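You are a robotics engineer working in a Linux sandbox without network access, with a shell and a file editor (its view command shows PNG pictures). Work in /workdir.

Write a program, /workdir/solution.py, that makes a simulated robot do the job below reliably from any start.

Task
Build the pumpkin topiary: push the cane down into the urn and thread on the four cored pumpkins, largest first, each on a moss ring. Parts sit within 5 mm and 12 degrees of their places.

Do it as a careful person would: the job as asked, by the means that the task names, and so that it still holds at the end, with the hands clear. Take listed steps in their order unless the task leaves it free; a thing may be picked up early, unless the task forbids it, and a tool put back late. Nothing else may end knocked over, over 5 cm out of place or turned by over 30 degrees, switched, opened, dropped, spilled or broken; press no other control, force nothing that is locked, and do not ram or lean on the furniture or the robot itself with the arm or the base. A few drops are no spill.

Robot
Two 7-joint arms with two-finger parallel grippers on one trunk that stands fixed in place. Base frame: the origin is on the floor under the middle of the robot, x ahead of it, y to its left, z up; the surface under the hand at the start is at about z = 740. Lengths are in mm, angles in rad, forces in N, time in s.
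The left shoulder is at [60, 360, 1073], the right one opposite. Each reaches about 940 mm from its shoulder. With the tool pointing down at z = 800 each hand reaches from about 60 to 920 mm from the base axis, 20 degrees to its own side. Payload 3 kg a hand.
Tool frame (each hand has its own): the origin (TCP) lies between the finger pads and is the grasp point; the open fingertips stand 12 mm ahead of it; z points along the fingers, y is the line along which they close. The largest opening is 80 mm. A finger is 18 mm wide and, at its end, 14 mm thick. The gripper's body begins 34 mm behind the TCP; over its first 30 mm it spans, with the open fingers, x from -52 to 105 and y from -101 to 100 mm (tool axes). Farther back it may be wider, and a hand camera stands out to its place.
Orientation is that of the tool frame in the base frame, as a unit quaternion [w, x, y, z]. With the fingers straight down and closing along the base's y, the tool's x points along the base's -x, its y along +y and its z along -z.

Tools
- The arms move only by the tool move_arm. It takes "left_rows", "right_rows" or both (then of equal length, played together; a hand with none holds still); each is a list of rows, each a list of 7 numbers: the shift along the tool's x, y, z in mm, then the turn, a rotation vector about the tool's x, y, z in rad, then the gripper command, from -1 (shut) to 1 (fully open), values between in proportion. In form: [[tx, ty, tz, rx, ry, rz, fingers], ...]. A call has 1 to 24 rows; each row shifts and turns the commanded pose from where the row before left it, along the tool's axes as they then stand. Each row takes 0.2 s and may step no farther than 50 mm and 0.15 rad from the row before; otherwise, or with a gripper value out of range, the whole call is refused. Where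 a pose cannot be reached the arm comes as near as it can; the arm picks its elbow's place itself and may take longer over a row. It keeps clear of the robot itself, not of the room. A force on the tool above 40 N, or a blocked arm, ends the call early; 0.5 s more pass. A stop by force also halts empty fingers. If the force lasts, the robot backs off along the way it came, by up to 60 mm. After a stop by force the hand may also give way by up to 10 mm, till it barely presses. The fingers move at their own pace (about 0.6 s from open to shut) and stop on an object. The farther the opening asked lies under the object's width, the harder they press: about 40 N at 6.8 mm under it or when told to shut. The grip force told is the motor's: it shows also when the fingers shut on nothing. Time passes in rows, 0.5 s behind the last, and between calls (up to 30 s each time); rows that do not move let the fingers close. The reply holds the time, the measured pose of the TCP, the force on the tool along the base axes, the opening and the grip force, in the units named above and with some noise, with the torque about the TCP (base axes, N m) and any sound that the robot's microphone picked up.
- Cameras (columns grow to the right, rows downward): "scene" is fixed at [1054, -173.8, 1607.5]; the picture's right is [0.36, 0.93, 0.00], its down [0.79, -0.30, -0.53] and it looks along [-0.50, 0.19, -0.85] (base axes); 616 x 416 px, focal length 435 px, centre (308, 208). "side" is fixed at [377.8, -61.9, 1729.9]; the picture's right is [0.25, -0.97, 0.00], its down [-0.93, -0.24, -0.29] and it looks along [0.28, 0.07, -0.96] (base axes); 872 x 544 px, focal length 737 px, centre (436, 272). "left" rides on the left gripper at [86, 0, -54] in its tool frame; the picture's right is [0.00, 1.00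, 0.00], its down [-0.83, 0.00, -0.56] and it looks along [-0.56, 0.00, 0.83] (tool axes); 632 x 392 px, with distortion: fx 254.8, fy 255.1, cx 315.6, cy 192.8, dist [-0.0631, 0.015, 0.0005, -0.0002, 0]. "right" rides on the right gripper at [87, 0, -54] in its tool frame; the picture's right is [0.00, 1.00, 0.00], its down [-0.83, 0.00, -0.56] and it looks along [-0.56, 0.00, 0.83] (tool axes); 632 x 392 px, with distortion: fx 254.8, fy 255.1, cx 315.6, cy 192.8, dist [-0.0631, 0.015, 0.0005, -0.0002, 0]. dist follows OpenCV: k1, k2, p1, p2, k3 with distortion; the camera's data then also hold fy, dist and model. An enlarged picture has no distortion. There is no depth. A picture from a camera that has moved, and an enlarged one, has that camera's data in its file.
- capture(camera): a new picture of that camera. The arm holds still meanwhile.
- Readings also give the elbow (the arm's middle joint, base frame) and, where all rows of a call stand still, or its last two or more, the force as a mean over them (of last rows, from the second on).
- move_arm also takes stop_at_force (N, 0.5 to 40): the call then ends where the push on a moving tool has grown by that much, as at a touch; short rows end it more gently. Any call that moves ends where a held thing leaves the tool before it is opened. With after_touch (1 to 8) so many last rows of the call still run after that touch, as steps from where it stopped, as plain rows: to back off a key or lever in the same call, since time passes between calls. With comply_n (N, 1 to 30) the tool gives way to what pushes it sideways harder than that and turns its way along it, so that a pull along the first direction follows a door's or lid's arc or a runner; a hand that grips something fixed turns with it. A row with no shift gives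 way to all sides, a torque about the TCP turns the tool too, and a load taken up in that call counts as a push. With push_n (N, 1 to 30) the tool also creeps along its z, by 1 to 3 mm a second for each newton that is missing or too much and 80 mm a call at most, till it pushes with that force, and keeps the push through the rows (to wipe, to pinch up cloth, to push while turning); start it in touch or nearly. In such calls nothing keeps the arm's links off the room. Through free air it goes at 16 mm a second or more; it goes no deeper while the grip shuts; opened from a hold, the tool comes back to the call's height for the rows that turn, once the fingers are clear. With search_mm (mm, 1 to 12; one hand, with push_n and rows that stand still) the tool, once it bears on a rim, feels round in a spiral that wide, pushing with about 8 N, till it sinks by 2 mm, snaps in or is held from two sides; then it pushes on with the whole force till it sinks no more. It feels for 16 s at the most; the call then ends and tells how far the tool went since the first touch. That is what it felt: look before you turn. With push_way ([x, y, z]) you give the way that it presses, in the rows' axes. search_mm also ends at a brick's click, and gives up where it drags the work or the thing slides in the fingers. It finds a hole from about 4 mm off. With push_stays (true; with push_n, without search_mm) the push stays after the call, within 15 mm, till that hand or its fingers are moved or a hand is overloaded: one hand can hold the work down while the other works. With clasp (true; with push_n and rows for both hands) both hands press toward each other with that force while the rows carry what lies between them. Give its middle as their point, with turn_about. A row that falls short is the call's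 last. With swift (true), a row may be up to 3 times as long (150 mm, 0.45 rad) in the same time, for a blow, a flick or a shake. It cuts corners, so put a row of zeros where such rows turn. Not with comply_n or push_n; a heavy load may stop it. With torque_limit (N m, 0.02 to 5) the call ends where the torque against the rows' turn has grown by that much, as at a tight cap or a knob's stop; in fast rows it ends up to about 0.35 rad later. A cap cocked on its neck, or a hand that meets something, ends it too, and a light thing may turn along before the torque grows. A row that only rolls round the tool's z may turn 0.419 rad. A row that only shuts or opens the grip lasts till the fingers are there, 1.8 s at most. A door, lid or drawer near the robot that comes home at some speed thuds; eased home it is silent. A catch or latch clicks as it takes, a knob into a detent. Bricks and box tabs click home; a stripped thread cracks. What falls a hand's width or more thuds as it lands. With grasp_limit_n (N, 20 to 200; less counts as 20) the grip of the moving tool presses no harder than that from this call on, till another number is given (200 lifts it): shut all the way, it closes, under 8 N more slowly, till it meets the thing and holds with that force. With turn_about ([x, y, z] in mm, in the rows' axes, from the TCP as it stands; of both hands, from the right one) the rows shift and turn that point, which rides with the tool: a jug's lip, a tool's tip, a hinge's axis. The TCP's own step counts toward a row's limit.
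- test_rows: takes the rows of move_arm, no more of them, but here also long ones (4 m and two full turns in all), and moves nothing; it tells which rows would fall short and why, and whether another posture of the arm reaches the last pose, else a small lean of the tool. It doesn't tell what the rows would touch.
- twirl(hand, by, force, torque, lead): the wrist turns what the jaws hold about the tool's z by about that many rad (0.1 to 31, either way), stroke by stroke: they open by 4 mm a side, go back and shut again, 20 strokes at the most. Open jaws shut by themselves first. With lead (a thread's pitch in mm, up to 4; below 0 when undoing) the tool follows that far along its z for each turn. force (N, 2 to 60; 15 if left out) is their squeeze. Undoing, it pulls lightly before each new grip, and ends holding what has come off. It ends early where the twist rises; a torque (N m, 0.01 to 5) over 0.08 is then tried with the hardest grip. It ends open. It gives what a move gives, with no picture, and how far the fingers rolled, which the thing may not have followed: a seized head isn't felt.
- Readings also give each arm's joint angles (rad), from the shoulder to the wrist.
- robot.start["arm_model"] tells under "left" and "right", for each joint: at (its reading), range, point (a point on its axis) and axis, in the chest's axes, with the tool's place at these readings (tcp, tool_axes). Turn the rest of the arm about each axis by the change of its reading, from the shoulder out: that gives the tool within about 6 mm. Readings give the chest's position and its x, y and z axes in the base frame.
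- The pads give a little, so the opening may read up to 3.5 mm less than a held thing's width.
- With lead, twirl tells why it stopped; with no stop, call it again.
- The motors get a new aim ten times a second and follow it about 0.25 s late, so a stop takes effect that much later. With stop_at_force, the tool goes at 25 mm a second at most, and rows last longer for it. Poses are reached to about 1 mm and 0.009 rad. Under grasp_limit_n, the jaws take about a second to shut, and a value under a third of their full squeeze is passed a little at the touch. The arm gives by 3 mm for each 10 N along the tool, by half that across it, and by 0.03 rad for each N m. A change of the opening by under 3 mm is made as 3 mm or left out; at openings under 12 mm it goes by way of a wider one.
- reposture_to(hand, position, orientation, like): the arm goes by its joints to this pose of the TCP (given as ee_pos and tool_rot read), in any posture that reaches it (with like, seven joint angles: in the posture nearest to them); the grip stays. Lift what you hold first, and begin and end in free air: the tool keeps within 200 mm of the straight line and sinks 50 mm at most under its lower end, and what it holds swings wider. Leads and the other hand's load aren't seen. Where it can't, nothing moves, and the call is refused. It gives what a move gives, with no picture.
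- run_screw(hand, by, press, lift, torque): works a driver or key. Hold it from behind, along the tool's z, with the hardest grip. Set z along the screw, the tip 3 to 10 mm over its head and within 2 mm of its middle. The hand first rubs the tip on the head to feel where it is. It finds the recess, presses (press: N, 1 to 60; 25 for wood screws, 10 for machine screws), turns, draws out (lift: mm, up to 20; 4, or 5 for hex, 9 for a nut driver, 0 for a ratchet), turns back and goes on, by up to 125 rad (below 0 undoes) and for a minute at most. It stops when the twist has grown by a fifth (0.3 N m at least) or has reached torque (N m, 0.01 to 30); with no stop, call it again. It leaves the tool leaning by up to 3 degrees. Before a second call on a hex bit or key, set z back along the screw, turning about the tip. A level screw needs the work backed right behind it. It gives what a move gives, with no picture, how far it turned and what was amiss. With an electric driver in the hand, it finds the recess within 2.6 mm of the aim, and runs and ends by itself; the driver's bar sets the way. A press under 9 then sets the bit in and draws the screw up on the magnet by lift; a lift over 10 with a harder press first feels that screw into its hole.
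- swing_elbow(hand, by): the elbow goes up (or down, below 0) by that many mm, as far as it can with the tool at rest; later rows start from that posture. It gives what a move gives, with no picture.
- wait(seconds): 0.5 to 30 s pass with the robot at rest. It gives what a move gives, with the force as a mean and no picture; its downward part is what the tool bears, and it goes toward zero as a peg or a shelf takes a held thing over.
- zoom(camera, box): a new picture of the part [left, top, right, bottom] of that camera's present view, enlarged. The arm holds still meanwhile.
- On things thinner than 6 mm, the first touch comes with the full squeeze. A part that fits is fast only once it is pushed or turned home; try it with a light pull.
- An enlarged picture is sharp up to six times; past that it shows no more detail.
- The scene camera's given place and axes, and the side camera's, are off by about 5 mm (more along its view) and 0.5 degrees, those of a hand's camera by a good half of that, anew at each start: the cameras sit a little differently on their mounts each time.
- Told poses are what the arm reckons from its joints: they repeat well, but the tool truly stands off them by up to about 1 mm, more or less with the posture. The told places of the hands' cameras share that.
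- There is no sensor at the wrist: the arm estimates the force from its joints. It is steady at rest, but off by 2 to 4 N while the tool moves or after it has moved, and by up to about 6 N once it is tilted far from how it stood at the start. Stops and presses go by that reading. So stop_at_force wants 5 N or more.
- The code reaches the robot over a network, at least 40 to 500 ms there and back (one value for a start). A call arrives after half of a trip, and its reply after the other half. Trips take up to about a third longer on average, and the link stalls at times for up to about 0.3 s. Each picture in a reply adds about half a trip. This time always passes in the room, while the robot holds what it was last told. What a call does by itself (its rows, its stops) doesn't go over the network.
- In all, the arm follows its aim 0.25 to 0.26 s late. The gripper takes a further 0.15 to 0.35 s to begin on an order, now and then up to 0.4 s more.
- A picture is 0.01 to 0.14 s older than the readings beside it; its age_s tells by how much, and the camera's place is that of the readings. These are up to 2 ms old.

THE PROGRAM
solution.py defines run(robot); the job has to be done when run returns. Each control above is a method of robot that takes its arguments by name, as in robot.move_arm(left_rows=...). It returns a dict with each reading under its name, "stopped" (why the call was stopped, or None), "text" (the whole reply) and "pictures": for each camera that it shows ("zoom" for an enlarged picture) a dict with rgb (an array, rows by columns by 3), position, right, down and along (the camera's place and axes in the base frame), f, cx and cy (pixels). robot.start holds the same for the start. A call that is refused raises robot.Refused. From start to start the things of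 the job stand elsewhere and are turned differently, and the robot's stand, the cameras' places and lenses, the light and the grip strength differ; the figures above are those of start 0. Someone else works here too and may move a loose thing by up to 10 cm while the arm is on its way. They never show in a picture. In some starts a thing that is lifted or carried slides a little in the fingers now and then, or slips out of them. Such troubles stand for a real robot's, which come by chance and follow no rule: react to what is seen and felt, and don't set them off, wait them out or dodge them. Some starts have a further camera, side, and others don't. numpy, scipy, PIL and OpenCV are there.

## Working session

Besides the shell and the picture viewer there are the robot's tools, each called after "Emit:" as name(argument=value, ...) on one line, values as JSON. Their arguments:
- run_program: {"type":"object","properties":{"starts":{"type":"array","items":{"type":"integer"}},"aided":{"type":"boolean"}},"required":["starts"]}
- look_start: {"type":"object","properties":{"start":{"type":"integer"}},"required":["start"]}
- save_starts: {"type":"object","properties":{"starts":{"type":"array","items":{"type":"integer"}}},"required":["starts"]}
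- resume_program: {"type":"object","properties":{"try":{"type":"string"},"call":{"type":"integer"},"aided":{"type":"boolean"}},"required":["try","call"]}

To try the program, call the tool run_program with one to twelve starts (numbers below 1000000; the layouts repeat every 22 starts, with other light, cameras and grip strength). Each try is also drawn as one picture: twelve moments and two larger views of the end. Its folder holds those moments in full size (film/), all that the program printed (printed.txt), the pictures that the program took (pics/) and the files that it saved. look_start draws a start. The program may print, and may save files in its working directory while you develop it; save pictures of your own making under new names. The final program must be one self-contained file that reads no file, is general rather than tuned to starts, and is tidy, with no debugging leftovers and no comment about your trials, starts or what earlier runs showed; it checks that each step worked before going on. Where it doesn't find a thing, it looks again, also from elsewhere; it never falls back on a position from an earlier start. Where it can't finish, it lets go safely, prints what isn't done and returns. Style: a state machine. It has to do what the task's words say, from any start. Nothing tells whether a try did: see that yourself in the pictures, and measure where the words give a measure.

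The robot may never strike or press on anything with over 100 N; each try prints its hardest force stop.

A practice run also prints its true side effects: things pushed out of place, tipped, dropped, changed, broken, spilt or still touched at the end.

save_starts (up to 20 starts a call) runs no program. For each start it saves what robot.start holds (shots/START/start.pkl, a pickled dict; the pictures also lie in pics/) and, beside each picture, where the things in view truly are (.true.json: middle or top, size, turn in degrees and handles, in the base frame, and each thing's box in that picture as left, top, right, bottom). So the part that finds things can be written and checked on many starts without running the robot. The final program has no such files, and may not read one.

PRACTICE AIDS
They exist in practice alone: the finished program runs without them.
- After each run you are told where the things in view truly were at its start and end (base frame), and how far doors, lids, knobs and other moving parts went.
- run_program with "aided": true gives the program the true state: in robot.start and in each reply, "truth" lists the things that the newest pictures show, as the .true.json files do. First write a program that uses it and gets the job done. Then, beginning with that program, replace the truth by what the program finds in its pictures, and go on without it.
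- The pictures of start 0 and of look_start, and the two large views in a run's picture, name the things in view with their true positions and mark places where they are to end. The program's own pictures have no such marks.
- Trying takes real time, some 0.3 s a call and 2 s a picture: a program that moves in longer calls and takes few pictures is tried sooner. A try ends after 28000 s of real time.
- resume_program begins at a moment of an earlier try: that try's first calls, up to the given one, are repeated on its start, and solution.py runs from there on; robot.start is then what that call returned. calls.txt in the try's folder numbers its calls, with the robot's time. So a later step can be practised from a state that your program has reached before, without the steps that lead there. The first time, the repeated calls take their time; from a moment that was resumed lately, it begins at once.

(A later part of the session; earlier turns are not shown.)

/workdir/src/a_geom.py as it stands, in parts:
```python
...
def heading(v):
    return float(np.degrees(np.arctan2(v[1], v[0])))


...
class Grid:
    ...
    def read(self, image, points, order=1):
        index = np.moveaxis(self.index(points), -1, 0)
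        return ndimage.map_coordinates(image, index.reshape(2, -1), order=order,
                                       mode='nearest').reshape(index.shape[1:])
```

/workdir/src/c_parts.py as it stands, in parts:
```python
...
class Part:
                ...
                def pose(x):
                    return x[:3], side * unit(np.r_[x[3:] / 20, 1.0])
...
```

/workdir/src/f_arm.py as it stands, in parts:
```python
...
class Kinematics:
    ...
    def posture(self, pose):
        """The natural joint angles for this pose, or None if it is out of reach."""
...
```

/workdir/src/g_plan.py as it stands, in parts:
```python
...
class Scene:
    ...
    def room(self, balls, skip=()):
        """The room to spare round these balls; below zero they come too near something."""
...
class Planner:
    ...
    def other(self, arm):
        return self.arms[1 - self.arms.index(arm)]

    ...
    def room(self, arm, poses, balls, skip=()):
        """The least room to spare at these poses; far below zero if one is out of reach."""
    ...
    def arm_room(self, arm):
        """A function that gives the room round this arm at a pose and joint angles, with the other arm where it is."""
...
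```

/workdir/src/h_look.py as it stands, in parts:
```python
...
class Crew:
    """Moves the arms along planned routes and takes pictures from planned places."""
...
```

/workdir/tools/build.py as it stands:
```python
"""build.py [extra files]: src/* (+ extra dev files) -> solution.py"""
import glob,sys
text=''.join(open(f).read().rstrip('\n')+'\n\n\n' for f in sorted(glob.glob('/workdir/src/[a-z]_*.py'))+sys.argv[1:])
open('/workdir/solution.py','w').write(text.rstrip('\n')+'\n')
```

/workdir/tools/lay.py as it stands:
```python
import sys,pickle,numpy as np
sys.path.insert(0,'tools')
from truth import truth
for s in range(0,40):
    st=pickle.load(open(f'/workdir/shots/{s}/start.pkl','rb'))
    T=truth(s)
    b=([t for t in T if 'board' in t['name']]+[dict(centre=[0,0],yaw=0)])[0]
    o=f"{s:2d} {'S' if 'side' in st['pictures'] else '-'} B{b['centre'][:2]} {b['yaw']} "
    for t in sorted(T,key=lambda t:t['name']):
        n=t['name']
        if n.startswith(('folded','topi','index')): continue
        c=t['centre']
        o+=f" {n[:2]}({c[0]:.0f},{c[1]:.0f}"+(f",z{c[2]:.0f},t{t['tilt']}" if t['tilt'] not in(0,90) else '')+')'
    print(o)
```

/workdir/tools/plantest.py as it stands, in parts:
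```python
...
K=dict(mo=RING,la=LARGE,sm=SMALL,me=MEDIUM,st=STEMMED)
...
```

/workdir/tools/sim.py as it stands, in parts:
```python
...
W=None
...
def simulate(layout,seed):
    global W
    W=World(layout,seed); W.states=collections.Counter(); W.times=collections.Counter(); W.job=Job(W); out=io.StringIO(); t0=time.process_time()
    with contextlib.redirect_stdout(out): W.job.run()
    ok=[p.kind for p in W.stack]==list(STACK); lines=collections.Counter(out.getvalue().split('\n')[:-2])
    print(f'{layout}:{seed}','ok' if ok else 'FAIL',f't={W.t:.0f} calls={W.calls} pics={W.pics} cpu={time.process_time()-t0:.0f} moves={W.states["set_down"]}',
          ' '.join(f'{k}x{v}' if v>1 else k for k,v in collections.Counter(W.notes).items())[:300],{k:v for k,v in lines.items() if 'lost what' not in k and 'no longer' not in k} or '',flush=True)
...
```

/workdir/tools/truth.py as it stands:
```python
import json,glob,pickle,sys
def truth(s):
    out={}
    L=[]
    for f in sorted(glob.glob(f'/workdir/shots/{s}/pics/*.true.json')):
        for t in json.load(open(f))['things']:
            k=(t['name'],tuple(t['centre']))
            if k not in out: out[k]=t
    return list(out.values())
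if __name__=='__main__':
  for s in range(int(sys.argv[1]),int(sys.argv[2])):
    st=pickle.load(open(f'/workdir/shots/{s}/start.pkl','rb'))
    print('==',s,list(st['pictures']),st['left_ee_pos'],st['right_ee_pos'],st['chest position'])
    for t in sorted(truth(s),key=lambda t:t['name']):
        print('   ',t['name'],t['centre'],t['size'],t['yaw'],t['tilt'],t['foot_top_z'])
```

```bash
cd /workdir && cat src/d_survey.py src/e_cane.py; cat tools/sim.py tools/devhook.py tools/simall.sh tools/lib.py tools/fails.py
```

```text
# ---------------------------------------------------------------------------------------------
# The whole table in wide pictures
# ---------------------------------------------------------------------------------------------

@dataclass
class Board:
    centre: np.ndarray
    yaw: float

    def place(self, ahead, left):
        """The point on the board that lies this far from its middle."""
        return self.centre + np.multiply.outer(ahead, level(self.yaw)) + np.multiply.outer(left, level(self.yaw + 90))

    def local(self, points):
        return ((points - self.centre) @ about(2, self.yaw))[..., :2]

    def inset(self, points):
        """How far inside the board's edge the points lie; below zero outside."""
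        over = np.abs(self.local(points)) - BOARD_HALF
        return -np.linalg.norm(np.maximum(over, 0), axis=-1) - np.minimum(over.max(-1), 0)

    def near(self, points):
        """Whether the points lie over the part of the table round the board."""
        ahead, left = np.moveaxis(self.local(points), -1, 0)
        return (ahead > -200) & (ahead < 350) & (left > -600) & (left < 440)


def table_grid(z, step):
    return Grid([760, 50, z], [320, 640], step)


def table_map(views, grid, measure):
    """The highest value of measure(brightness, redness, yellowness) that any view gives on the grid."""
    best = np.zeros(grid.shape, np.float32)
    for view in views:
        seen = view.sees(grid.points, 2)
        if seen.any():
            window = ndimage.find_objects(seen.astype(int))[0]
            colours = log_colours(view.sample(grid.points[window]), 0.7)
            best[window] = np.maximum(best[window], measure(*colours) * seen[window])
    return best


def peaks(grid, image, least, apart):
    """The points where the image peaks above least, highest first."""
    top = (image == ndimage.maximum_filter(image, round(2 * apart / grid.step))) & (image > least)
    found = []
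    for point in grid.point(np.argwhere(top)[np.argsort(-image[top])]):
        if all(norm(point - other) > apart for other in found):
            found.append(point)
    return found


def find_board(views):
    """The board, as the rectangle that is redder than the table all along its edge; or None."""
    grid = table_grid(BOARD_Z, 2.0)
    maps = [(log_colours(view.sample(grid.points), 1.0)[1], view.sees(grid.points, 2)) for view in views]
    run = np.linspace(-0.95, 0.95, 30)
    rim = np.concatenate([np.stack(pair, -1) for s in (-1, 1) for pair in ((run, s + 0 * run), (s + 0 * run, run))])
    out = np.where(np.abs(rim) == 1, rim, 0)

    def contrast(x, gap):
        board, total, count = Board(at_height(x, BOARD_Z), x[2]), 0.0, 0
        inner, outer = (board.place(*(rim * BOARD_HALF + side * gap * out).T) for side in (-1, 1))
        for redness, seen in maps:
            both = grid.read(seen, inner, 0) & grid.read(seen, outer, 0)
            total += (np.clip(grid.read(redness, inner) - grid.read(redness, outer), -0.1, 0.15) * both).sum()
            count += both.sum()
        return total / max(count, len(rim))

    trials = [(x, y, 0) for x in range(640, 821, 20) for y in range(-160, 261, 20)]
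    x = max(trials, key=lambda x: contrast(x, 22))
    for gap in (20, 8, 3):
        x = optimize.minimize(lambda x: -contrast(x, gap), x, method='Nelder-Mead', options=dict(
            initial_simplex=x + np.r_[np.zeros((1, 3)), np.diag([gap, gap, gap / 5])], xatol=0.2, fatol=1e-3)).x
    return Board(at_height(x, BOARD_Z), x[2]) if contrast(x, 6) > 0.06 else None


def find_urns(views, board):
    """Places that look like the urn's round, dark green foam, the likeliest first."""
    grid = table_grid(FOAM_Z, 2.0)
    foam = table_map(views, grid, lambda bright, redness, yellowness:
                     ramp(redness, -0.12, -0.25) * ramp(yellowness, 0.0, 0.15) * ramp(yellowness, 0.8, 0.6))
    share = cv2.filter2D(foam, -1, disc(40 / grid.step) / disc(40 / grid.step).sum())
    return peaks(grid, share * (board.inset(grid.points) > -150), 0.25, 60)


def pale_texture(bright, redness, yellowness):
    """High where edges run in all directions on a pale ground, unlike the board's grain."""
    vivid = (np.abs(redness - 0.08) > 0.27) | (np.abs(yellowness - 0.17) > 0.27) | (bright < np.median(bright) - 0.6)
    pale = cv2.dilate(cv2.morphologyEx(vivid.astype(np.uint8), cv2.MORPH_OPEN, disc(3)), disc(4)) == 0
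    down, across = np.gradient(bright)
    scale = pale / np.maximum(np.hypot(down, across), 0.08)
    a, b, c = (blur(product * scale ** 2, 11) for product in (down * down, down * across, across * across))
    return np.sqrt(np.maximum((a + c) / 2 - np.hypot((a - c) / 2, b), 0))


def sighted_part(view, guess, colour):
    """The part near guess as far as one picture tells it, taken to lie level; or None."""
    outline = trace_outline(view, guess, colour)
    if outline is None:
        return None
    centre = view.onto(outline.middle, at_height(guess, BOARD_Z + (6 if colour == 'green' else 15)))
    reach = outline.normals @ (view.position - centre)
    radius = (reach + reach[(outline.normals @ outline.normals.T).argmin(0)]).max() / 2
    kind = min((k for k in STACK if k.colour == colour), key=lambda k: abs(k.radius + 0.7 - radius))
    part = Part(kind, centre, UP, measured=False)
    part.dbg = (round(radius - kind.radius, 1), outline.hole is not None or outline.stem is not None) + outline.q
    return part if abs(kind.radius + 0.7 - radius) < 3.5 else None


def find_parts(views, board):
    """The rings and pumpkins that these pictures show on the table, the surest first."""
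    grid = table_grid(BOARD_Z + 14, 1.0)
    on_table = board.near(grid.points)
    parts = []
    for colour in ('green', 'orange', 'white'):
        if colour == 'white':
            spots = peaks(grid, table_map(views, grid, pale_texture) * on_table, 0.12, 25)[:14]
        else:
            share = table_map(views, grid, lambda bright, *hues: blur(colour_share(colour, *hues), 10))
            spots = peaks(grid, share * on_table, 0.35, 25)[:10]
        for spot in spots:
            steepest = sorted((v for v in views if v.sees(spot, 30)), key=lambda v: norm(v.position - spot))
            sighted = (sighted_part(view, spot, colour) for view in steepest[:4])
            part = next((p for p in sighted if p), None)
            if part and all(norm(part.centre - other.centre) > 25 for other in parts):
                parts.append(part)
    return parts


def cloth_heights(views, board, parts, grid):
    """How high the orange and blue cloth beside the board may reach, on this grid."""
    cloth = table_map(views, grid, lambda bright, redness, yellowness: (redness > 0.38) | (yellowness < -0.15)) > 0
    cloth &= board.near(grid.points) & (board.inset(grid.points) < 0) & (board.local(grid.points)[..., 0] > -150)
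    for part in parts:
        cloth &= np.linalg.norm((grid.points - part.centre)[..., :2], axis=-1) > part.kind.radius + 12
    cloth = cv2.morphologyEx(ndimage.binary_fill_holes(cloth).astype(np.uint8), cv2.MORPH_OPEN, disc(14 / grid.step))
    return TABLE_Z + cloth * np.minimum(28 + 0.7 * grid.step * ndimage.distance_transform_edt(cloth), 85)


# ---------------------------------------------------------------------------------------------
# The cane
# ---------------------------------------------------------------------------------------------

def olive_share(redness, yellowness):
    """How surely each pixel has the cane's colour."""
    return (ramp(yellowness, 0.28, 0.4) * ramp(yellowness, 0.95, 0.75)
            * ramp(redness, 0.17, 0.07) * ramp(redness, -0.32, -0.2))


def find_lying_cane(views, board):
    """The two ends of the longest thin olive line on the table, roughly; or None."""
    grid = table_grid(BOARD_Z + 10, 1.0)

    def measure(bright, redness, yellowness):
        olive = olive_share(blur(redness, 1), blur(yellowness, 1)).astype(np.float32)
        return cv2.morphologyEx(olive, cv2.MORPH_TOPHAT, disc(9))

    lines = []
    for view in views:
        thin = (table_map([view], grid, measure) > 0.4) & board.near(grid.points)
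        thin = cv2.erode(thin.astype(np.uint8), disc(1))
        found = cv2.HoughLinesP(thin, 1, np.pi / 360, 80, minLineLength=110, maxLineGap=14)
        lines += [] if found is None else [(view, grid.point(line.reshape(2, 2)[:, ::-1])) for line in found]
    lines.sort(key=lambda line: abs(norm(line[1][0] - line[1][1]) - CANE_LENGTH))
    for view, ends in lines[:12]:
        traced = trace_cane(view, *ends, slack=8)
        if traced is not None and abs(norm(traced[0] - traced[1]) - CANE_LENGTH) < 35:
            return traced
    return None


def trace_cane(view, a, b, slack):
    """Points on the lines of sight to the ends of the cane that runs within slack of a and b.

    Where something hides an end, the point is the last of the cane that shows. None if no cane is there.
    """
    middle, along, reach = (a + b) / 2, unit(b - a), norm(b - a) / 2
    grid = Grid(middle, [reach + slack + 30, slack + 12], 0.4, [along, unit(np.cross(along, middle - view.position))])
    seen = view.sees(grid.points, 1)
    bright, redness, yellowness = log_colours(view.sample(grid.points), 1.2)
    edge = np.sqrt(sum(np.gradient(image, axis=1) ** 2 for image in (0.5 * bright, redness, yellowness)))
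    edge = ndimage.maximum_filter1d(np.tanh(ndimage.uniform_filter1d(edge, 5, axis=0) / 0.04), 3, axis=1)
    radius = round(CANE_RADIUS / grid.step)
    olive = ndimage.uniform_filter1d(olive_share(redness, yellowness), 2 * radius - 1, axis=1)
    bar = np.minimum(np.roll(edge, radius, 1), np.roll(edge, -radius, 1)) * olive * seen

    rows = np.arange(grid.shape[0])
    share = (rows - grid.middle[0]) * grid.step / reach
    core = rows[np.abs(share) < 1][::5]

    def columns(offsets, rows):
        return grid.middle[1] + (offsets[..., :1] * (1 - share[rows]) + offsets[..., 1:] * (1 + share[rows])) / 2 / grid.step

    offsets = np.zeros(2)
    for span, step in ((slack, 1.0), (1.0, 0.2)):
        steps = np.arange(-span, span + step / 2, step)
        trials = offsets + np.stack(np.meshgrid(steps, steps), -1).reshape(-1, 2)
        at = columns(trials, core)
        scores = ndimage.map_coordinates(blur(bar, 1.5), [np.broadcast_to(core, at.shape), at], order=1).mean(1)
        offsets = trials[scores.argmax()]

    def along_line(image, width):
        return ndimage.map_coordinates(ndimage.uniform_filter1d(image, width, axis=1), [rows, columns(offsets, rows)], order=1)

    sure = along_line(bar, 1) > 0.3
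    if sure.sum() * grid.step < 0.6 * reach:
        return None
    hues = np.stack([along_line(redness, radius), along_line(yellowness, radius)], -1)
    like = ramp(np.linalg.norm(hues - np.median(hues[sure], axis=0), axis=1), 0.22, 0.1) * along_line(1.0 * seen, 1)
    total = np.r_[0, np.cumsum(like * (0.7 + 0.3 * ndimage.maximum_filter1d(sure, 25)) - 0.45)]
    last = (total - np.minimum.accumulate(total)).argmax()
    first = total[:last + 1].argmin()
    ends = []
    for row, inward in ((first, along), (last - 1, -along)):
        end = grid.point([row, columns(offsets, [row])[0]])
        slant = np.radians(angle_between(along, end - view.position))
        ends.append(end + inward * (CANE_RADIUS - 0.6) * min(abs(1 / np.tan(slant)), 3))
    return np.array(ends)


def fit_cane(traces):
    """The cane's two ends from (view, traced ends) pairs taken from different sides."""
    eyes = np.array([view.position for view, _ in traces])
    planes = unit([np.cross(*(ends - view.position)) for view, ends in traces])
    along = np.linalg.svd(planes)[2][-1]
    rough = [crossing(eyes, np.array([ends[end] for _, ends in traces]) - eyes) for end in (0, 1)]
    return np.array([np.linalg.lstsq(np.vstack([planes, along]), np.r_[(planes * eyes).sum(1), along @ end], rcond=None)[0]
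                     for end in rough])


def find_tip(view, guess):
    """The middle of the standing cane's chamfered top near guess, or None."""
    away = heading(guess - view.position)
    rim = circle(guess - UP, CANE_RADIUS, angles=np.linspace(away - 90, away + 90, 37))
    sides = [np.linspace(end, end - 12 * UP, 25) for end in rim[[0, -1]]]
    middle, fit = match_edges(view, guess, [circle(guess, CANE_RADIUS - 1), rim, rim, *sides], 22, 0.3, 0.06)
    find_tip.fit = fit
    return view.onto(middle, guess) if fit > 0.6 else None
"""Offline kinematic run of the whole Job with truth in place of vision.  sim.py [-v] layout[:seed] ..."""
import sys; ARGS=sys.argv[1:]; sys.argv=sys.argv[:1]
_n=__name__; __name__='sim'
exec(open('/workdir/tools/plantest.py').read())
import io,collections
VERBOSE='-v' in ARGS
W=None
class World:
    Refused=type('Refused',(Exception,),{})
    def __init__(s,layout,seed):
        s.rng=np.random.default_rng(seed*100+layout); s.S,_,arms=setup(layout); s.start=dict(arms[0].robot.start); s.rd=dict(s.start)
        s.K={a.side:a.kinematics for a in arms}; s.held={}; s.cane=s.S.lying.copy(); s.standing=False; s.stack=[]; s.parts=s.S.parts
        s.pslip=0.12*(seed%3==1); s.pmove=0.1*(seed%3==2); s.t=0; s.calls=0; s.pics=0; s.notes=[]; s.job=None; s.slid=False
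        s.pose={h:Arm(s,h,s.rd).pose for h in s.K}; s.q={h:np.array(s.rd[h+'_joint angles']) for h in s.K}; s.w={h:80. for h in s.K}
    def reply(s,stopped=None):
        s.calls+=1; r=dict(stopped=stopped,text='',time_s=s.t)
        for h in s.K:
            x=Rotation.from_matrix(s.pose[h].R).as_quat(); r.update({h+'_ee_pos':list(s.pose[h].p),h+'_tool_rot':[x[3],*x[:3]],h+'_joint angles':list(s.q[h]),h+'_grip_width':s.w[h]})
        return r
    def carry(s):
        for h,(o,a,b) in s.held.items():
            if o=='cane': s.cane=s.pose[h].at(a)
            else: o.centre,o.axis=s.pose[h].at(a),s.pose[h].R@b
    def scatter(s,o,reach):
        B=s.S.board
        for k in range(999):
            if o=='cane':
                c=at_height(s.cane.mean(0),0)+np.r_[s.rng.uniform(-1,1,2)*(reach+k/5),BOARD_Z+4]; d=level(s.rng.uniform(0,360))*111.5; pts=np.linspace(c-d,c+d,12); r=6
            else:
                c=at_height(o.centre,0)+np.r_[s.rng.uniform(-1,1,2)*(reach+k/5),0]; pts=c[None]; r=o.kind.radius
            others=[(p.centre,p.kind.radius) for p in s.parts if p is not o]+[(s.S.hole,48)]+[(B.place(REST_AHEAD,y),17) for y in(-62,62)]+([] if s.standing or o=='cane' else [(p,5) for p in np.linspace(*s.cane,12)])
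            if B.inset(pts).min()>5 and all(np.linalg.norm((pts-p)[:,:2],axis=1).min()>r+q+2 for p,q in others): break
        if o=='cane': s.cane=np.array([c-d,c+d])
        else: o.centre,o.flat=at_height(c,BOARD_Z+o.kind.half),True; o.axis=UP*(np.sign(o.axis[2]) if reach>60 or o.kind in(RING,STEMMED) else s.rng.choice([1,1,-1]))
    def move_arm(s,left_rows=None,right_rows=None,stop_at_force=None):
        h='left' if left_rows else 'right'; K=s.K[h]; cmd=s.pose[h]; rows=left_rows or right_rows; s.t+=.8
        drop=s.rng.integers(len(rows)) if h in s.held and len(rows)>8 and not stop_at_force and s.pose[h].p[2]<1000 and s.rng.random()<s.pslip and norm((s.pose[h].p-s.S.hole)[:2])>60 else -1
        for i,row in enumerate(rows):
            assert norm(row[:3])<=50 and norm(row[3:6])<=.15,row
            s.t+=max(.2,norm(row[:3])/25) if stop_at_force else .2
            cmd=Pose(cmd.at(row[:3]),cmd.R@rotation(row[3:6])); q=K.inverse(cmd,s.q[h])
            if q is None or (q<K.low-K.SPARE-[0,0,0,.25,0,0,0]).any() or (q>K.high+K.SPARE).any():
                s.notes.append(f'SHORT {s.state} {h} {None if q is None else q.round(2)}'); continue
            s.q[h],s.pose[h]=q,cmd; s.carry()
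            if i==drop:
                o=s.held.pop(h)[0]; s.scatter(o,40); s.w[h]=0; s.notes.append('slip'); return s.reply('the held thing left the tool')
        want=(rows[-1][6]+1)*40; P=s.pose[h]
        if h in s.held and want>s.w[h]:
            o=s.held.pop(h)[0]
            if any(x[0] is o for x in s.held.values()): pass
            elif o=='cane': s.standing=norm((s.cane.mean(0)-s.S.hole)[:2])<5
            elif s.standing and norm((o.centre-s.S.hole)[:2])<5:
                s.parts.remove(o); o.centre=at_height(s.S.hole,SEAT_Z[len(s.stack)]); s.stack.append(o); assert o.axis[2]>.9
            else: o.centre,o.axis,o.flat=at_height(o.centre,BOARD_Z+o.kind.half),UP*(1 if o.kind is RING else np.sign(o.axis[2])),True
        if h not in s.held:
            s.w[h]=want
            if want==0:
                o=next((p for p in s.parts if norm(p.centre-P.p)<15),None); d=unit(s.cane[1]-s.cane[0])
                if o: s.held[h]=(o,P.local(o.centre),o.axis@P.R); s.w[h]=2*o.kind.radius-1
                elif norm(np.cross(P.p-s.cane[0],d))<12: s.held[h]=('cane',P.local(s.cane),None); s.w[h]=6.7
        if s.state in('approach_part','approach_cane') and s.rng.random()<s.pmove/2:
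            o=next((p for p in s.parts if s.job.part and norm(p.centre-s.job.part.centre)<9),'cane' if s.state=='approach_cane' else None)
            if o: s.scatter(o,70); s.notes.append('moved')
        return s.reply()
    def reposture_to(s,hand,position,orientation,like): s.q[hand]=np.array(like); s.t+=1; return s.reply()
    def pic(s,camera):
        P=s.pose[camera]; r,d,a=(P.R@CAMERA_AXES).T; s.pics+=1; s.t+=.3
        return dict(s.start['pictures'][camera],position=P.at(CAMERA_AT),right=r,down=d,along=a)
    def capture(s,camera): return dict(pictures={camera:s.pic(camera)})
    def zoom(s,camera,box): return dict(pictures=dict(zoom=s.pic(camera)))
def find_board(v): return W.S.board
def find_urns(v,b): return [W.S.hole+[3,2,1.5]]
def find_hole(v,g): return W.S.hole.copy()
def find_rim(v,g,r): return at_height(W.S.hole,URN_RIM_Z)
def fit_mount(s,known=None): W.notes.append(f'cal{len(s)}'); return np.zeros(6),W.S.hole,0
def cloth_heights(*a): return W.S.ground.copy()
def find_parts(v,b): return [Part(p.kind,p.centre+[2,2,0],UP,measured=False) for p in W.parts if any(x.sees(p.centre,20) for x in v)]
def find_lying_cane(v,b): return W.cane+[2,0,-3]
def trace_outline(v,g,colour,least=.8):
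    p=next((p for p in W.parts if p.kind.colour==colour and norm(p.centre-g)<25),None)
    return p and types.SimpleNamespace(p=p,hole=1 if abs(unit(v.position-p.centre)@p.axis)>.55 else None,stem=None)
def fit_part(o,c,b):
    p=o[0].p; W.notes+=[f'weak{len(o)}']*(not p.flat and (len(o)<3 or not any(x.hole for x in o) and c!='green'))
    return Part(p.kind,p.centre+np.r_[W.rng.normal(0,.6,2),0 if p.flat else W.rng.normal(0,.7)],p.axis if p.flat else unit(p.axis+W.rng.normal(0,.03,3)),p.flat)
def spot_part(v,part,reach): return next((p.centre for p in W.parts+W.stack if p.kind is part.kind and norm(p.centre-part.centre)<reach),None)
def surface_pattern(*a): return 1
def same_pattern(a,b): return True
def find_tip(v,g): return at_height(W.S.hole,CANE_TOP_Z) if W.standing else None
def trace_cane(v,a,b,slack):
    e=W.cane if (W.cane[1]-W.cane[0])@(b-a)>0 else W.cane[::-1]; d=unit(e[1]-e[0])
    if max(norm(np.cross(p-e[0],d)) for p in(a,b))>slack+6: return None
    return np.array([at_height(W.S.hole,807),at_height(W.S.hole,990.5)]) if W.standing else e
def _wrap(name):
    f=getattr(Job,name)
    @functools.wraps(f)
    def g(self):
        W.state=name; W.states[name]+=1; t=W.t
        try: return f(self)
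        finally:
            W.times[name]+=W.t-t
            if VERBOSE: sys.stderr.write(f'{W.t:.0f} {name} {self.part and (self.part.kind.name,self.part.centre)}\n')
    setattr(Job,name,g)
import inspect as _i
for _k,_f in list(vars(Job).items()):
    if callable(_f) and _k not in('run','__init__','approach','grip') and len(_i.signature(_f).parameters)==1: _wrap(_k)
_det=Planner.detour
def _d(self,arm,goal): r=_det(self,arm,goal); W.notes.append(f'detour:{W.state}:{r is not None}'); return r
Planner.detour=_d
def simulate(layout,seed):
    global W
    W=World(layout,seed); W.states=collections.Counter(); W.times=collections.Counter(); W.job=Job(W); out=io.StringIO(); t0=time.process_time()
    with contextlib.redirect_stdout(out): W.job.run()
    ok=[p.kind for p in W.stack]==list(STACK); lines=collections.Counter(out.getvalue().split('\n')[:-2])
    print(f'{layout}:{seed}','ok' if ok else 'FAIL',f't={W.t:.0f} calls={W.calls} pics={W.pics} cpu={time.process_time()-t0:.0f} moves={W.states["set_down"]}',
          ' '.join(f'{k}x{v}' if v>1 else k for k,v in collections.Counter(W.notes).items())[:300],{k:v for k,v in lines.items() if 'lost what' not in k and 'no longer' not in k} or '',flush=True)
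if _n=='__main__':
    for a in ARGS:
        if a!='-v': simulate(*map(int,(a+':0').split(':')[:2]))
# ---- development hooks: log states, record pictures ----
import pickle as _pk, sys as _sys, time as _time, traceback as _tb
np.set_printoptions(precision=1, suppress=True, linewidth=200)
_LOG = open('log.txt', 'w', buffering=1)
_REC = []
_CTX = dict(state=None, job=None)
def log(*a): print(*a, file=_LOG)
def _truth(reply, *names):
    return [(t['name'][:6], t['centre'], t.get('tilt')) for t in reply.get('truth', []) if t['name'].startswith(names)]
class _Spy:
    def __init__(self, robot): self.r = robot; self.start = robot.start; self.Refused = robot.Refused; self.n = 0; self.last = robot.start
    def __getattr__(self, name):
        def call(**kw):
            reply = getattr(self.r, name)(**kw); self.n += 1; self.last = reply; job = _CTX['job']
            if name in ('zoom', 'capture'):
                arm = job.arms[kw['camera'] == 'right']; pic = reply['pictures'].get('zoom') or reply['pictures'][kw['camera']]
                pic = dict(pic); pic['rgb'] = cv2.imencode('.png', pic['rgb'])[1].tobytes()
                _REC.append(dict(n=self.n, state=_CTX['state'], caller=[f.name for f in _tb.extract_stack()[-7:-1]], pic=pic, side=arm.side, mount=arm.mount.copy(), pose=(arm.pose.p, arm.pose.R),
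                    loads=[None if a.load is None else (a.load.kind and a.load.kind.name, a.load.centre, a.load.axis, a.pose.p, a.pose.R) for a in job.arms],
                    hole=job.scene.hole, stacked=job.scene.stacked, truth=reply.get('truth'), lying=job.scene.lying,
                    board=job.scene.board and (job.scene.board.centre, job.scene.board.yaw),
                    part=job.part and (job.part.kind.name, job.part.centre.copy(), job.part.axis)))
            else:
                for s in ('left', 'right'):
                    if s + '_rows' in kw or kw.get('hand') == s: _MOVES.append((self.n, s, reply[s + '_joint angles'], reply[s + '_ee_pos'], reply[s + '_tool_rot'], kw.get(s + '_rows'), reply['time_s']))
                extra = [l for l in reply['text'].split('\n') if not l.startswith(('left', 'right', 'chest', 'time', 'stops so', 'truth'))]
                if extra or reply['stopped']:
                    s = 'left' if 'left_rows' in kw else 'right'
                    log('   call', self.n, s, str(reply['stopped'])[:90], [e[:80] for e in extra if not e.startswith('stopped')], reply[s + '_ee_pos'], reply[s + '_contact_force'])
            return reply
        return call
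_FITS = []; _MOVES = []; _FAILS = []
_same = same_pattern
def same_pattern(a, b):
    r = _same(a, b); _FITS.append('pat%.2f@%.1f' % same_pattern.fit); return r
_go = Crew.go
def _go2(self, arm, goal):
    try:
        _go(self, arm, goal)
    except Trouble as e:
        sc = self.planner.scene
        _FAILS.append(dict(why=str(e), side=arm.side, goal=(goal.p, goal.R), readings={k: v for k, v in arm.readings.items() if k not in ('pictures', 'truth')},
            loads=[a.load and (a.load.kind and a.load.kind.name, a.load.centre, a.load.axis) for a in self.planner.arms],
            scene={k: v for k, v in vars(sc).items() if k not in ('grid', 'board', 'parts')}, board=sc.board and (sc.board.centre, sc.board.yaw),
            parts=[(p.kind.name, p.centre, p.axis, p.flat, p.measured) for p in sc.parts]))
        raise
Crew.go = _go2
_match = match_edges
def match_edges(view, centre, *a):
    m, f = _match(view, centre, *a); _FITS.append(f'{f:.2f}@{norm(m - centre):.1f}'); return m, f
_locate = Crew.locate
def _loc(self, *a):
    r = _locate(self, *a); _FITS.append(f'loc{r}'); return r
Crew.locate = _loc
def _wrap(name):
    f = getattr(Job, name)
    @functools.wraps(f)
    def g(self):
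        _CTX['state'] = name; t = _time.process_time(); n = self.robot.n
        try:
            nxt = f(self)
        except Trouble as e:
            log(f'{n} {name} TROUBLE {e}', _FITS); del _FITS[:]; raise
        info = ''
        if name == 'survey': info = (self.scene.hole, self.scene.board, [a.mount * [1, 1, 1, 1e3, 1e3, 1e3] for a in self.arms])
        if name == 'take_stock': info = ([(p.kind.name[:2], p.centre, p.measured) for p in self.scene.parts], self.scene.lying)
        if name == 'examine' and self.scene.parts: p = self.scene.parts[-1]; info = (self.part.kind.name[:2], self.part.centre, '->', p.kind.name[:2], p.centre, round(angle_between(p.axis, UP)), p.flat)
        if name in ('approach_part', 'approach_cane'): g_ = self.grasp; info = (self.part and (self.part.kind.name[:2], self.part.centre), g_.arm.side, 'lean', round(g_.load.lean), 'held', g_.load.centre, 'yaw', round(heading(-g_.pose.R[:, 0])))
        if name in ('pick', 'aim_cane', 'aim_part'): a = self.grasp.arm; info = (a.width, a.load.centre, a.load.axis * 57.3, 'foot', a.pose.at(a.load.foot))
        if name == 'plan_cane': info = self.scene.lying
        if name in ('check_stack', 'check_cane', 'inspect'): info = (self.scene.tip if name == 'check_cane' else '', _truth(self.robot.last, 'iron', 'garden', STACK[self.scene.stacked - 1].name[:4]))
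        if name == 'insert_cane': info = self.arms[0].readings[self.grasp.arm.side + '_contact_force']
        if _FITS: info = (info, _FITS[:]); del _FITS[:]
        log(f'{n} {name} t={self.arms[0].readings["time_s"]:.0f} cpu={_time.process_time() - t:.1f}', str(info).replace('array', '').replace('np.float64', '').replace('\n', ''))
        return nxt
    setattr(Job, name, g)
import inspect as _inspect
for _n, _f in list(vars(Job).items()):
    if callable(_f) and _n not in ('run', '__init__', 'approach', 'grip') and len(_inspect.signature(_f).parameters) == 1 and not isinstance(_f, staticmethod): _wrap(_n)
def run(robot):
    job = _CTX['job'] = Job(_Spy(robot))
    try:
        job.run()
    finally:
        _pk.dump(dict(rec=_REC, moves=_MOVES, fails=_FAILS[:6], truth=robot.start.get('truth')), open('rec.pkl', 'wb'))
#!/bin/bash
# simall.sh seed...  : all layouts offline on two processes
export OMP_NUM_THREADS=1 OPENBLAS_NUM_THREADS=1
a=""; b=""
for s in "$@"; do for l in 0 2 4 6 8 10 12 14 16 18 20; do a="$a $l:$s"; b="$b $((l+1)):$s"; done; done
python3 /workdir/tools/sim.py $a > /tmp/sim1.txt 2>&1 & python3 /workdir/tools/sim.py $b > /tmp/sim2.txt 2>&1; wait
cat /tmp/sim1.txt /tmp/sim2.txt
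import glob,sys,pickle
sys.path.insert(0,'/workdir/tools')
for _f in sorted(glob.glob('/workdir/src/[a-z]_*.py')): exec(compile(open(_f).read(),_f,'exec'))
from data import runs,sheet
def recs(pattern):
    for f in sorted(glob.glob(f'/workdir/runs/{pattern}/rec.pkl')):
        d=pickle.load(open(f,'rb'))
        for r in d['rec']:
            r['run']=f.split('/')[-2]; yield r
def view_of(r):
    pic=dict(r['pic']); pic['rgb']=cv2.imdecode(np.frombuffer(pic['rgb'],np.uint8),1); return View(pic,r['mount'])
def shown(v,c,half,step,gain=1.0):
    g=Grid.facing(v,c,half,step); im=np.clip(v.sample(g.points)*gain,0,255).astype(np.uint8)*v.sees(g.points)[...,None]
    return g,np.ascontiguousarray(im.astype(np.uint8))
def mark(g,v,im,p,col=(255,0,0),r=3):
    n=unit(g.centre-v.position)
    for q in np.reshape(p,(-1,3)):
        q=v.position+(q-v.position)*((g.centre-v.position)@n)/((q-v.position)@n); i=g.index(q); cv2.circle(im,(int(round(i[1])),int(round(i[0]))),r,col,1)
def label(im,t): cv2.putText(im,t,(3,12),0,.4,(255,255,0),1)
KINDS={k.name:k for k in STACK}
import sys; _pat=sys.argv[1:]; sys.argv=sys.argv[:1]
exec(open('/workdir/tools/plantest.py').read())
np.set_printoptions(precision=2,suppress=True)
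def restore(f):
    st=pickle.load(open('/workdir/shots/0/start.pkl','rb')); rd=dict(f['readings']); robot=types.SimpleNamespace(start=dict(rd,pictures=st['pictures']))
    arms=[Arm(robot,h,rd) for h in('left','right')]; S=Scene(); vars(S).update(f['scene']); S.board=f['board'] and Board(*f['board'])
    S.parts=[Part(KINDS[p[0]],*p[1:]) for p in f['parts']]
    for a,l in zip(arms,f['loads']): a.load=l and Load(KINDS.get(l[0]),l[1],l[2])
    return S,Planner(S,arms),arms[f['side']=='right'],Pose(*f['goal'])
def fails(pattern):
    for fn in sorted(glob.glob(f'/workdir/runs/{pattern}/rec.pkl')):
        for f in pickle.load(open(fn,'rb')).get('fails',[]): yield fn.split('/')[-2],f
if __name__=='__main__':
  last=None
  for run,f in fails(_pat[0]):
    S,P,arm,goal=restore(f); K=arm.kinematics
    if last is not None and norm(last-arm.joints)<.01: continue
    last=arm.joints
    print(run,f['why'],'at',arm.pose.p.round(),'goal',goal.p.round(),'load',arm.load and arm.load.kind and arm.load.kind.name,'route now',P.route(arm,goal) is not None)
    print('   q',arm.joints,'nat',K.posture(arm.pose),'goal',K.posture(goal),'room',round(S.room(arm.body())),'gap',round(gap(arm.body(),P.other(arm).body())))
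```

```bash
cd /workdir && python3 tools/build.py && cat tools/plantest.py && python3 tools/lay.py 2>/dev/null | head -60
```

```text
exec(open('/workdir/tools/lib.py').read())
from truth import truth
import time,types
np.set_printoptions(precision=0,suppress=True,linewidth=200)
K=dict(mo=RING,la=LARGE,sm=SMALL,me=MEDIUM,st=STEMMED)
def setup(s):
    T=truth(s if s!=16 else 38); st=pickle.load(open(f'/workdir/shots/{s}/start.pkl','rb')); robot=types.SimpleNamespace(start=st)
    arms=[Arm(robot,h,dict(st)) for h in('left','right')]; S=Scene(); P=Planner(S,arms)
    b=[t for t in T if 'board' in t['name']][0]; S.board=B=Board(at_height(b['centre'],BOARD_Z),b['yaw']+90)
    L=B.local(S.grid.points); dd=100-np.hypot(L[...,0]-255,L[...,1]*.9)
    S.set_ground(np.where(dd>0,TABLE_Z+np.minimum(28+.7*dd,85),np.where((abs(L[...,0]-50)<115)&(abs(L[...,1]+405)<95),782,TABLE_Z)))
    S.hole=at_height([t for t in T if 'urn' in t['name']][0]['centre'],HOLE_Z)
    c=np.array([t for t in T if 'cane' in t['name']][0]['centre']); S.lying=np.array([c-level(B.yaw+90)*111.5,c+level(B.yaw+90)*111.5])
    for t in T:
        if t['name'][:2] in K:
            c=np.array(t['centre'],float); l=B.local(c); o=np.abs(l)-BOARD_HALF; i=o.argmax(); d=np.zeros(3); d[i]=np.sign(l[i]); d=about(2,B.yaw)@d
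            a=np.radians(t['tilt']); k=K[t['name'][:2]]; ax=UP*np.cos(a)+d*np.sin(a); c=c-(5*ax if k is STEMMED else 0)
            if t['tilt'] in(0,180): c[2]=(BOARD_Z if c[2]-k.half>746 else TABLE_Z)+k.half
            S.parts.append(Part(k,c,ax,t['tilt'] in(0,180)))
    return S,P,arms
def relay(S,P,p):
    g=P.moving_grasp(p)
    if g is None: print('NOGRASP',p.kind.name[:2],p.centre,end=' '); return None
    S.parts.remove(p); arm,load=g.arm,g.load
    print(f'[{p.kind.name[:2]}{arm.side[0]}{load.lean:.0f}/{load.centre[2]:.0f}',end='')
    if load.inverted:
        arm.load=load; arm.readings[arm.side+'_grip_width']=2*p.kind.radius; h=P.handing_over(arm); arm.load=None
        if h is None: print('NOHANDOVER'); return None
        print(' flip',h[0].p,end=''); arm,load=h[1].arm,h[1].load
    sd=P.setting_down(arm,load,p.centre)
    if sd is None: print(' NOSPOT]',end=' '); return None
    t=angle_between(sd.R@load.axis,UP); print(f' t{t:.0f}]' if t>1 else ']',end=' ')
    p=Part(p.kind,at_height(sd.at(load.centre),BOARD_Z+p.kind.half),UP,True); S.parts.append(p); return p
if __name__=='__main__':
  for s in map(int,sys.argv[1:]):
    S,P,arms=setup(s); t0=time.time(); print(s,end=' ')
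    for _ in range(8):
        p=P.in_the_way()
        if p is None: break
        relay(S,P,p)
    g=P.cane_grasp(S.lying)
    if g is None: print('NO CANE',end=' ')
    else: print('cane',g.arm.side[0],round(angle_between(g.pose.R[:,2],-UP)),P.inserting(g.arm,g.load),end=' | ')
    S.lying=None; S.standing=True
    for i,k in enumerate(STACK):
        S.stacked=i; c=[p for p in S.parts if p.kind is k]
        if not c: continue
        gs=[(p,P.threading_grasp(p)) for p in c if p.ready]; gs=[x for x in gs if x[1]]
        if not gs:
            p=relay(S,P,c[0]); gs=[(p,P.threading_grasp(p))] if p else []
        if not gs or gs[0][1] is None: print(k.name[:2],'NONE',end=' '); continue
        p,g=gs[0]; S.parts.remove(p)
        print(f'{k.name[:2]}{g.arm.side[0]}{g.load.centre[2]:.0f}/{P.threading(g.arm,g.load)-g.arm.bearing(S.hole):.0f}',end=' ')
    print(round(time.time()-t0,1),g.load.headroom(),flush=True)
 0 S B[711.0, -12.0] -88.0  ga(611,-15) ir(697,-27) la(841,-226) me(557,167,z764,t44) mo(758,181) mo(740,-209) mo(593,-240) mo(718,-140) sm(830,-25) st(823,-100)
 1 S B[756.0, -59.0] -91.0  ga(656,-57) ir(806,-103) la(804,-292) me(690,219,z762,t32) mo(635,134) mo(711,106) mo(894,-285,z757,t35) mo(639,-233) sm(778,138) st(831,-191)
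 2 S B[715.0, -60.0] -90.0  ga(615,-60) ir(741,-70) la(667,-183) me(564,131,z762,t34) mo(671,127) mo(685,65) mo(602,-305) mo(757,36) sm(596,213,z761,t47) st(830,8)
 3 S B[712.0, 102.0] -90.0  ga(612,102) ir(782,183) la(580,-130) me(564,304,z763,t42) mo(821,311) mo(783,45) mo(856,-136,z756,t29) mo(814,-59) sm(731,347) st(669,47)
 4 S B[708.0, -58.0] -88.0  ga(608,-62) ir(748,-56) la(844,-285) me(805,95) mo(614,186) mo(630,91) mo(575,-236,z758,t39) mo(661,-81) sm(707,172) st(810,-153)
 5 S B[715.0, 40.0] -90.0  ga(615,40) ir(694,15) la(828,-185) me(730,202) mo(570,218,z755,t28) mo(737,285) mo(695,-85) mo(655,-158) sm(828,281) st(822,184)
 6 S B[715.0, 40.0] -90.0  ga(615,40) ir(755,40) la(732,-163) me(785,155) mo(711,272) mo(674,151) mo(771,-46) mo(856,-201,z757,t38) sm(782,242) st(561,-135,z761,t39)
 7 S B[715.0, -48.0] -91.0  ga(615,-46) ir(702,-61) la(764,-282) me(575,215,z763,t36) mo(687,43) mo(574,19,z757,t32) mo(811,4) mo(805,-145) sm(731,124) st(837,77)
 8 S B[715.0, 90.0] -90.0  ga(615,90) ir(782,68) la(743,-125) me(561,344,z761,t27) mo(670,182) mo(744,-28) mo(573,123,z756,t32) mo(568,53,z755,t25) sm(795,268) st(777,188)
 9 S B[715.0, 90.0] -90.0  ga(615,90) ir(710,88) la(806,-124) me(565,249,z763,t36) mo(725,330) mo(637,349) mo(804,156) mo(623,-119) sm(817,53) st(711,-78)
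10 S B[699.0, 91.0] -91.0  ga(599,94) ir(739,90) la(732,-105) me(851,257,z763,t41) mo(743,194) mo(749,294) mo(582,-79) mo(724,-4) sm(576,283) st(818,-108)
11 S B[715.0, 90.0] -90.0  ga(615,90) ir(729,96) la(690,-140) me(822,242) mo(672,223) mo(590,273) mo(572,38,z756,t32) mo(861,-117,z755,t27) sm(749,336) st(725,-28)
12 S B[714.0, -19.0] -91.0  ga(614,-18) ir(754,-19) la(723,-227) me(823,93) mo(682,82) mo(831,192) mo(595,174) mo(611,-232) sm(755,236) st(823,-115)
13 S B[715.0, -60.0] -90.0  ga(615,-60) ir(792,-134) la(769,-286) me(836,174) mo(590,208,z756,t30) mo(681,-158) mo(611,-262) mo(670,-265) sm(671,-5) st(782,35)
14 S B[707.0, 112.0] -91.0  ga(607,113) ir(747,111) la(853,-90,z766,t37) me(778,209) mo(797,359) mo(652,281) mo(601,-37) mo(593,-101) sm(579,305) st(732,21)
15 S B[708.0, 104.0] -86.0  ga(608,98) ir(748,107) la(871,-77,z765,t32) me(774,3) mo(585,274) mo(644,217) mo(751,205) mo(764,-126) sm(774,323) st(642,-114)
16 S B[0, 0] 0  ga(612,87) ir(712,-19) la(854,-126) me(749,253) mo(577,289) mo(663,164) mo(820,8) mo(692,-144) sm(812,349) st(600,-77)
17 S B[695.0, 161.0] -88.0  ga(595,157) ir(735,162) la(811,-59) me(732,390) mo(576,310) mo(754,46) mo(679,35) mo(650,113) sm(809,399) st(613,-66)
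18 S B[715.0, -60.0] -90.0  ga(615,-60) ir(761,-152) la(717,-44) me(782,118) mo(765,212,z755,t25) mo(670,-133) mo(861,-259,z755,t27) mo(575,-228,z757,t37) sm(669,260,z756,t180) st(702,35)
19 S B[695.0, -48.0] -92.0  ga(596,-44) ir(735,-50) la(747,-250) me(661,-168) mo(798,199) mo(571,127) mo(579,-198) mo(615,-275) sm(726,184) st(644,-80)
20 S B[712.0, -60.0] -89.0  ga(612,-62) ir(691,-92) la(757,-292) me(722,48) mo(774,184) mo(568,93,z757,t35) mo(593,-249) mo(793,-56) sm(645,217,z758,t28) st(799,60)
21 S B[713.0, -52.0] -88.0  ga(613,-55) ir(791,-65) la(759,-225) me(817,64) mo(733,192) mo(573,182) mo(691,33) mo(639,-259) sm(831,195) st(659,-111)
22 S B[0, 0] 0  ga(611,-15) ir(697,-27) la(841,-226) me(557,167,z764,t44) mo(758,181) mo(740,-209) mo(593,-240) mo(718,-140) sm(830,-25) st(823,-100)
23 S B[756.0, -59.0] -91.0  ga(656,-57) ir(806,-103) la(804,-292) me(690,219,z762,t32) mo(635,134) mo(711,106) mo(894,-285,z757,t35) mo(639,-233) sm(778,138) st(831,-191)
24 S B[715.0, -60.0] -90.0  ga(615,-60) ir(741,-70) la(667,-183) me(564,131,z762,t34) mo(671,127) mo(685,65) mo(602,-305) mo(757,36) sm(596,213,z761,t47) st(830,8)
25 S B[0, 0] 0  ga(612,102) ir(782,183) la(580,-130) me(564,304,z763,t42) mo(821,311) mo(783,45) mo(856,-136,z756,t29) mo(814,-59) sm(731,347) st(669,47)
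26 S B[708.0, -58.0] -88.0  ga(608,-62) ir(748,-56) la(844,-285) me(805,95) mo(614,186) mo(630,91) mo(575,-236,z758,t39) mo(661,-81) sm(707,172) st(810,-153)
27 S B[715.0, 40.0] -90.0  ga(615,40) ir(694,15) la(828,-185) me(730,202) mo(570,218,z755,t28) mo(737,285) mo(695,-85) mo(655,-158) sm(828,281) st(822,184)
28 S B[715.0, 40.0] -90.0  ga(615,40) ir(755,40) la(732,-163) me(785,155) mo(711,272) mo(674,151) mo(771,-46) mo(856,-201,z757,t38) sm(782,242) st(561,-135,z761,t39)
29 S B[715.0, -48.0] -91.0  ga(615,-46) ir(702,-61) la(764,-282) me(575,215,z763,t36) mo(687,43) mo(574,19,z757,t32) mo(811,4) mo(805,-145) sm(731,124) st(837,77)
30 S B[715.0, 90.0] -90.0  ga(615,90) ir(782,68) la(743,-125) me(561,344,z761,t27) mo(670,182) mo(744,-28) mo(573,123,z756,t32) mo(568,53,z755,t25) sm(795,268) st(777,188)
31 S B[715.0, 90.0] -90.0  ga(615,90) ir(710,88) la(806,-124) me(565,249,z763,t36) mo(725,330) mo(637,349) mo(804,156) mo(623,-119) sm(817,53) st(711,-78)
32 S B[699.0, 91.0] -91.0  ga(599,94) ir(739,90) la(732,-105) me(851,257,z763,t41) mo(743,194) mo(749,294) mo(582,-79) mo(724,-4) sm(576,283) st(818,-108)
33 S B[715.0, 90.0] -90.0  ga(615,90) ir(729,96) la(690,-140) me(822,242) mo(672,223) mo(590,273) mo(572,38,z756,t32) mo(861,-117,z755,t27) sm(749,336) st(725,-28)
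34 S B[714.0, -19.0] -91.0  ga(614,-18) ir(754,-19) la(723,-227) me(823,93) mo(682,82) mo(831,192) mo(595,174) mo(611,-232) sm(755,236) st(823,-115)
35 S B[715.0, -60.0] -90.0  ga(615,-60) ir(792,-134) la(769,-286) me(836,174) mo(590,208,z756,t30) mo(681,-158) mo(611,-262) mo(670,-265) sm(671,-5) st(782,35)
36 S B[707.0, 112.0] -91.0  ga(607,113) ir(747,111) la(853,-90,z766,t37) me(778,209) mo(797,359) mo(652,281) mo(601,-37) mo(593,-101) sm(579,305) st(732,21)
37 S B[708.0, 104.0] -86.0  ga(608,98) ir(748,107) la(871,-77,z765,t32) me(774,3) mo(585,274) mo(644,217) mo(751,205) mo(764,-126) sm(774,323) st(642,-114)
38 S B[712.0, 92.0] -87.0  ga(612,87) ir(712,-19) la(854,-126) me(749,253) mo(577,289) mo(663,164) mo(820,8) mo(692,-144) sm(812,349) st(600,-77)
39 S B[0, 0] 0  ga(595,157) ir(735,162) la(811,-60) me(732,390) mo(576,310) mo(754,45) mo(679,35) mo(650,113) sm(809,398) st(613,-66)
```

```bash
cd /workdir && cat > /tmp/dbg17.py <<'EOF'
import sys; sys.argv=['x']
__name__='dbg'
exec(open('/workdir/tools/sim.py').read())
np.set_printoptions(precision=2,suppress=True)
_go=Crew.go
seen=[0]
def go(self,arm,goal):
    try: _go(self,arm,goal)
    except Trouble as e:
        if seen[0]<2:
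            seen[0]+=1
            P=self.planner; K=arm.kinematics; room=P.arm_room(arm); q=K.posture(goal)
            print(W.state,e,'at',arm.pose.p,'yaw',heading(-arm.pose.R[:,0]),'q',arm.joints,'goal',goal.p,heading(-goal.R[:,0]),'qg',q,'room0',room(arm.pose,arm.joints),'room1',q is not None and room(goal,q),'board',P.scene.board,file=sys.stderr)
            print(' other',P.other(arm).pose.p,'load',arm.load and (arm.load.kind.name,arm.load.lean),file=sys.stderr)
        raise
Crew.go=go
for l in (17,7):
    seen[0]=0; simulate(l,0)
EOF
OMP_NUM_THREADS=1 timeout 550 python3 /tmp/dbg17.py
```

```text
17:0 FAIL t=10 calls=4 pics=2 cpu=27 moves=0 detour:survey:Falsex11 detour:give_up:False {'survey: the right arm finds no free way': 11}
7:0 FAIL t=612 calls=248 pics=101 cpu=109 moves=3 cal10x2 weak2x2 detour:set_down:False detour:recover:Falsex10 detour:give_up:False {'set_down: the left arm finds no free way': 1, 'recover: the left arm finds no free way': 10}survey the right arm finds no free way at [ 590.  -90. 1080.] yaw -8.716712300643185e-17 q [ 0.48  0.13 -0.01  1.88  0.    1.13  0.47] goal [ 450. -335. 1110.] -0.0 qg [ 0.06 -0.52  0.    2.48  0.    1.18  0.06] room0 68.58026262523936 room1 6.545025499164808 board Board(centre=array([695., 161., 752.]), yaw=2.0)
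 other [ 450.  335. 1110.] load None
survey the right arm finds no free way at [ 590.  -90. 1080.] yaw -8.716712300643185e-17 q [ 0.48  0.13 -0.01  1.88  0.    1.13  0.47] goal [ 450. -335. 1110.] -0.0 qg [ 0.06 -0.52  0.    2.48  0.    1.18  0.06] room0 68.58026262523936 room1 6.545025499164808 board Board(centre=array([695., 161., 752.]), yaw=2.0)
 other [ 450.  335. 1110.] load None
set_down the left arm finds no free way at [807.91  42.16 837.64] yaw -85.3746084260271 q [ 0.15  1.09  0.28  1.08  0.41  0.82 -1.49] goal [ 654.96 -214.87  828.93] -44.03074547358688 qg [ 0.77  1.01 -0.    1.35 -0.    0.2   0.  ] room0 28.856301295112786 room1 6.411734824137099 board Board(centre=array([715., -48., 752.]), yaw=-1.0)
 other [ 450. -335. 1110.] load ('moss ring', 33.0)
recover the left arm finds no free way at [807.91  42.16 837.64] yaw -85.3746084260271 q [ 0.15  1.09  0.28  1.08  0.41  0.82 -1.49] goal [ 654.96 -214.87  828.93] -44.03074547358688 qg [ 0.77  1.01 -0.    1.35 -0.    0.2   0.  ] room0 28.856301295112786 room1 6.411734824137099 board Board(centre=array([715., -48., 752.]), yaw=-1.0)
 other [ 450. -335. 1110.] load ('moss ring', 33.0)
```

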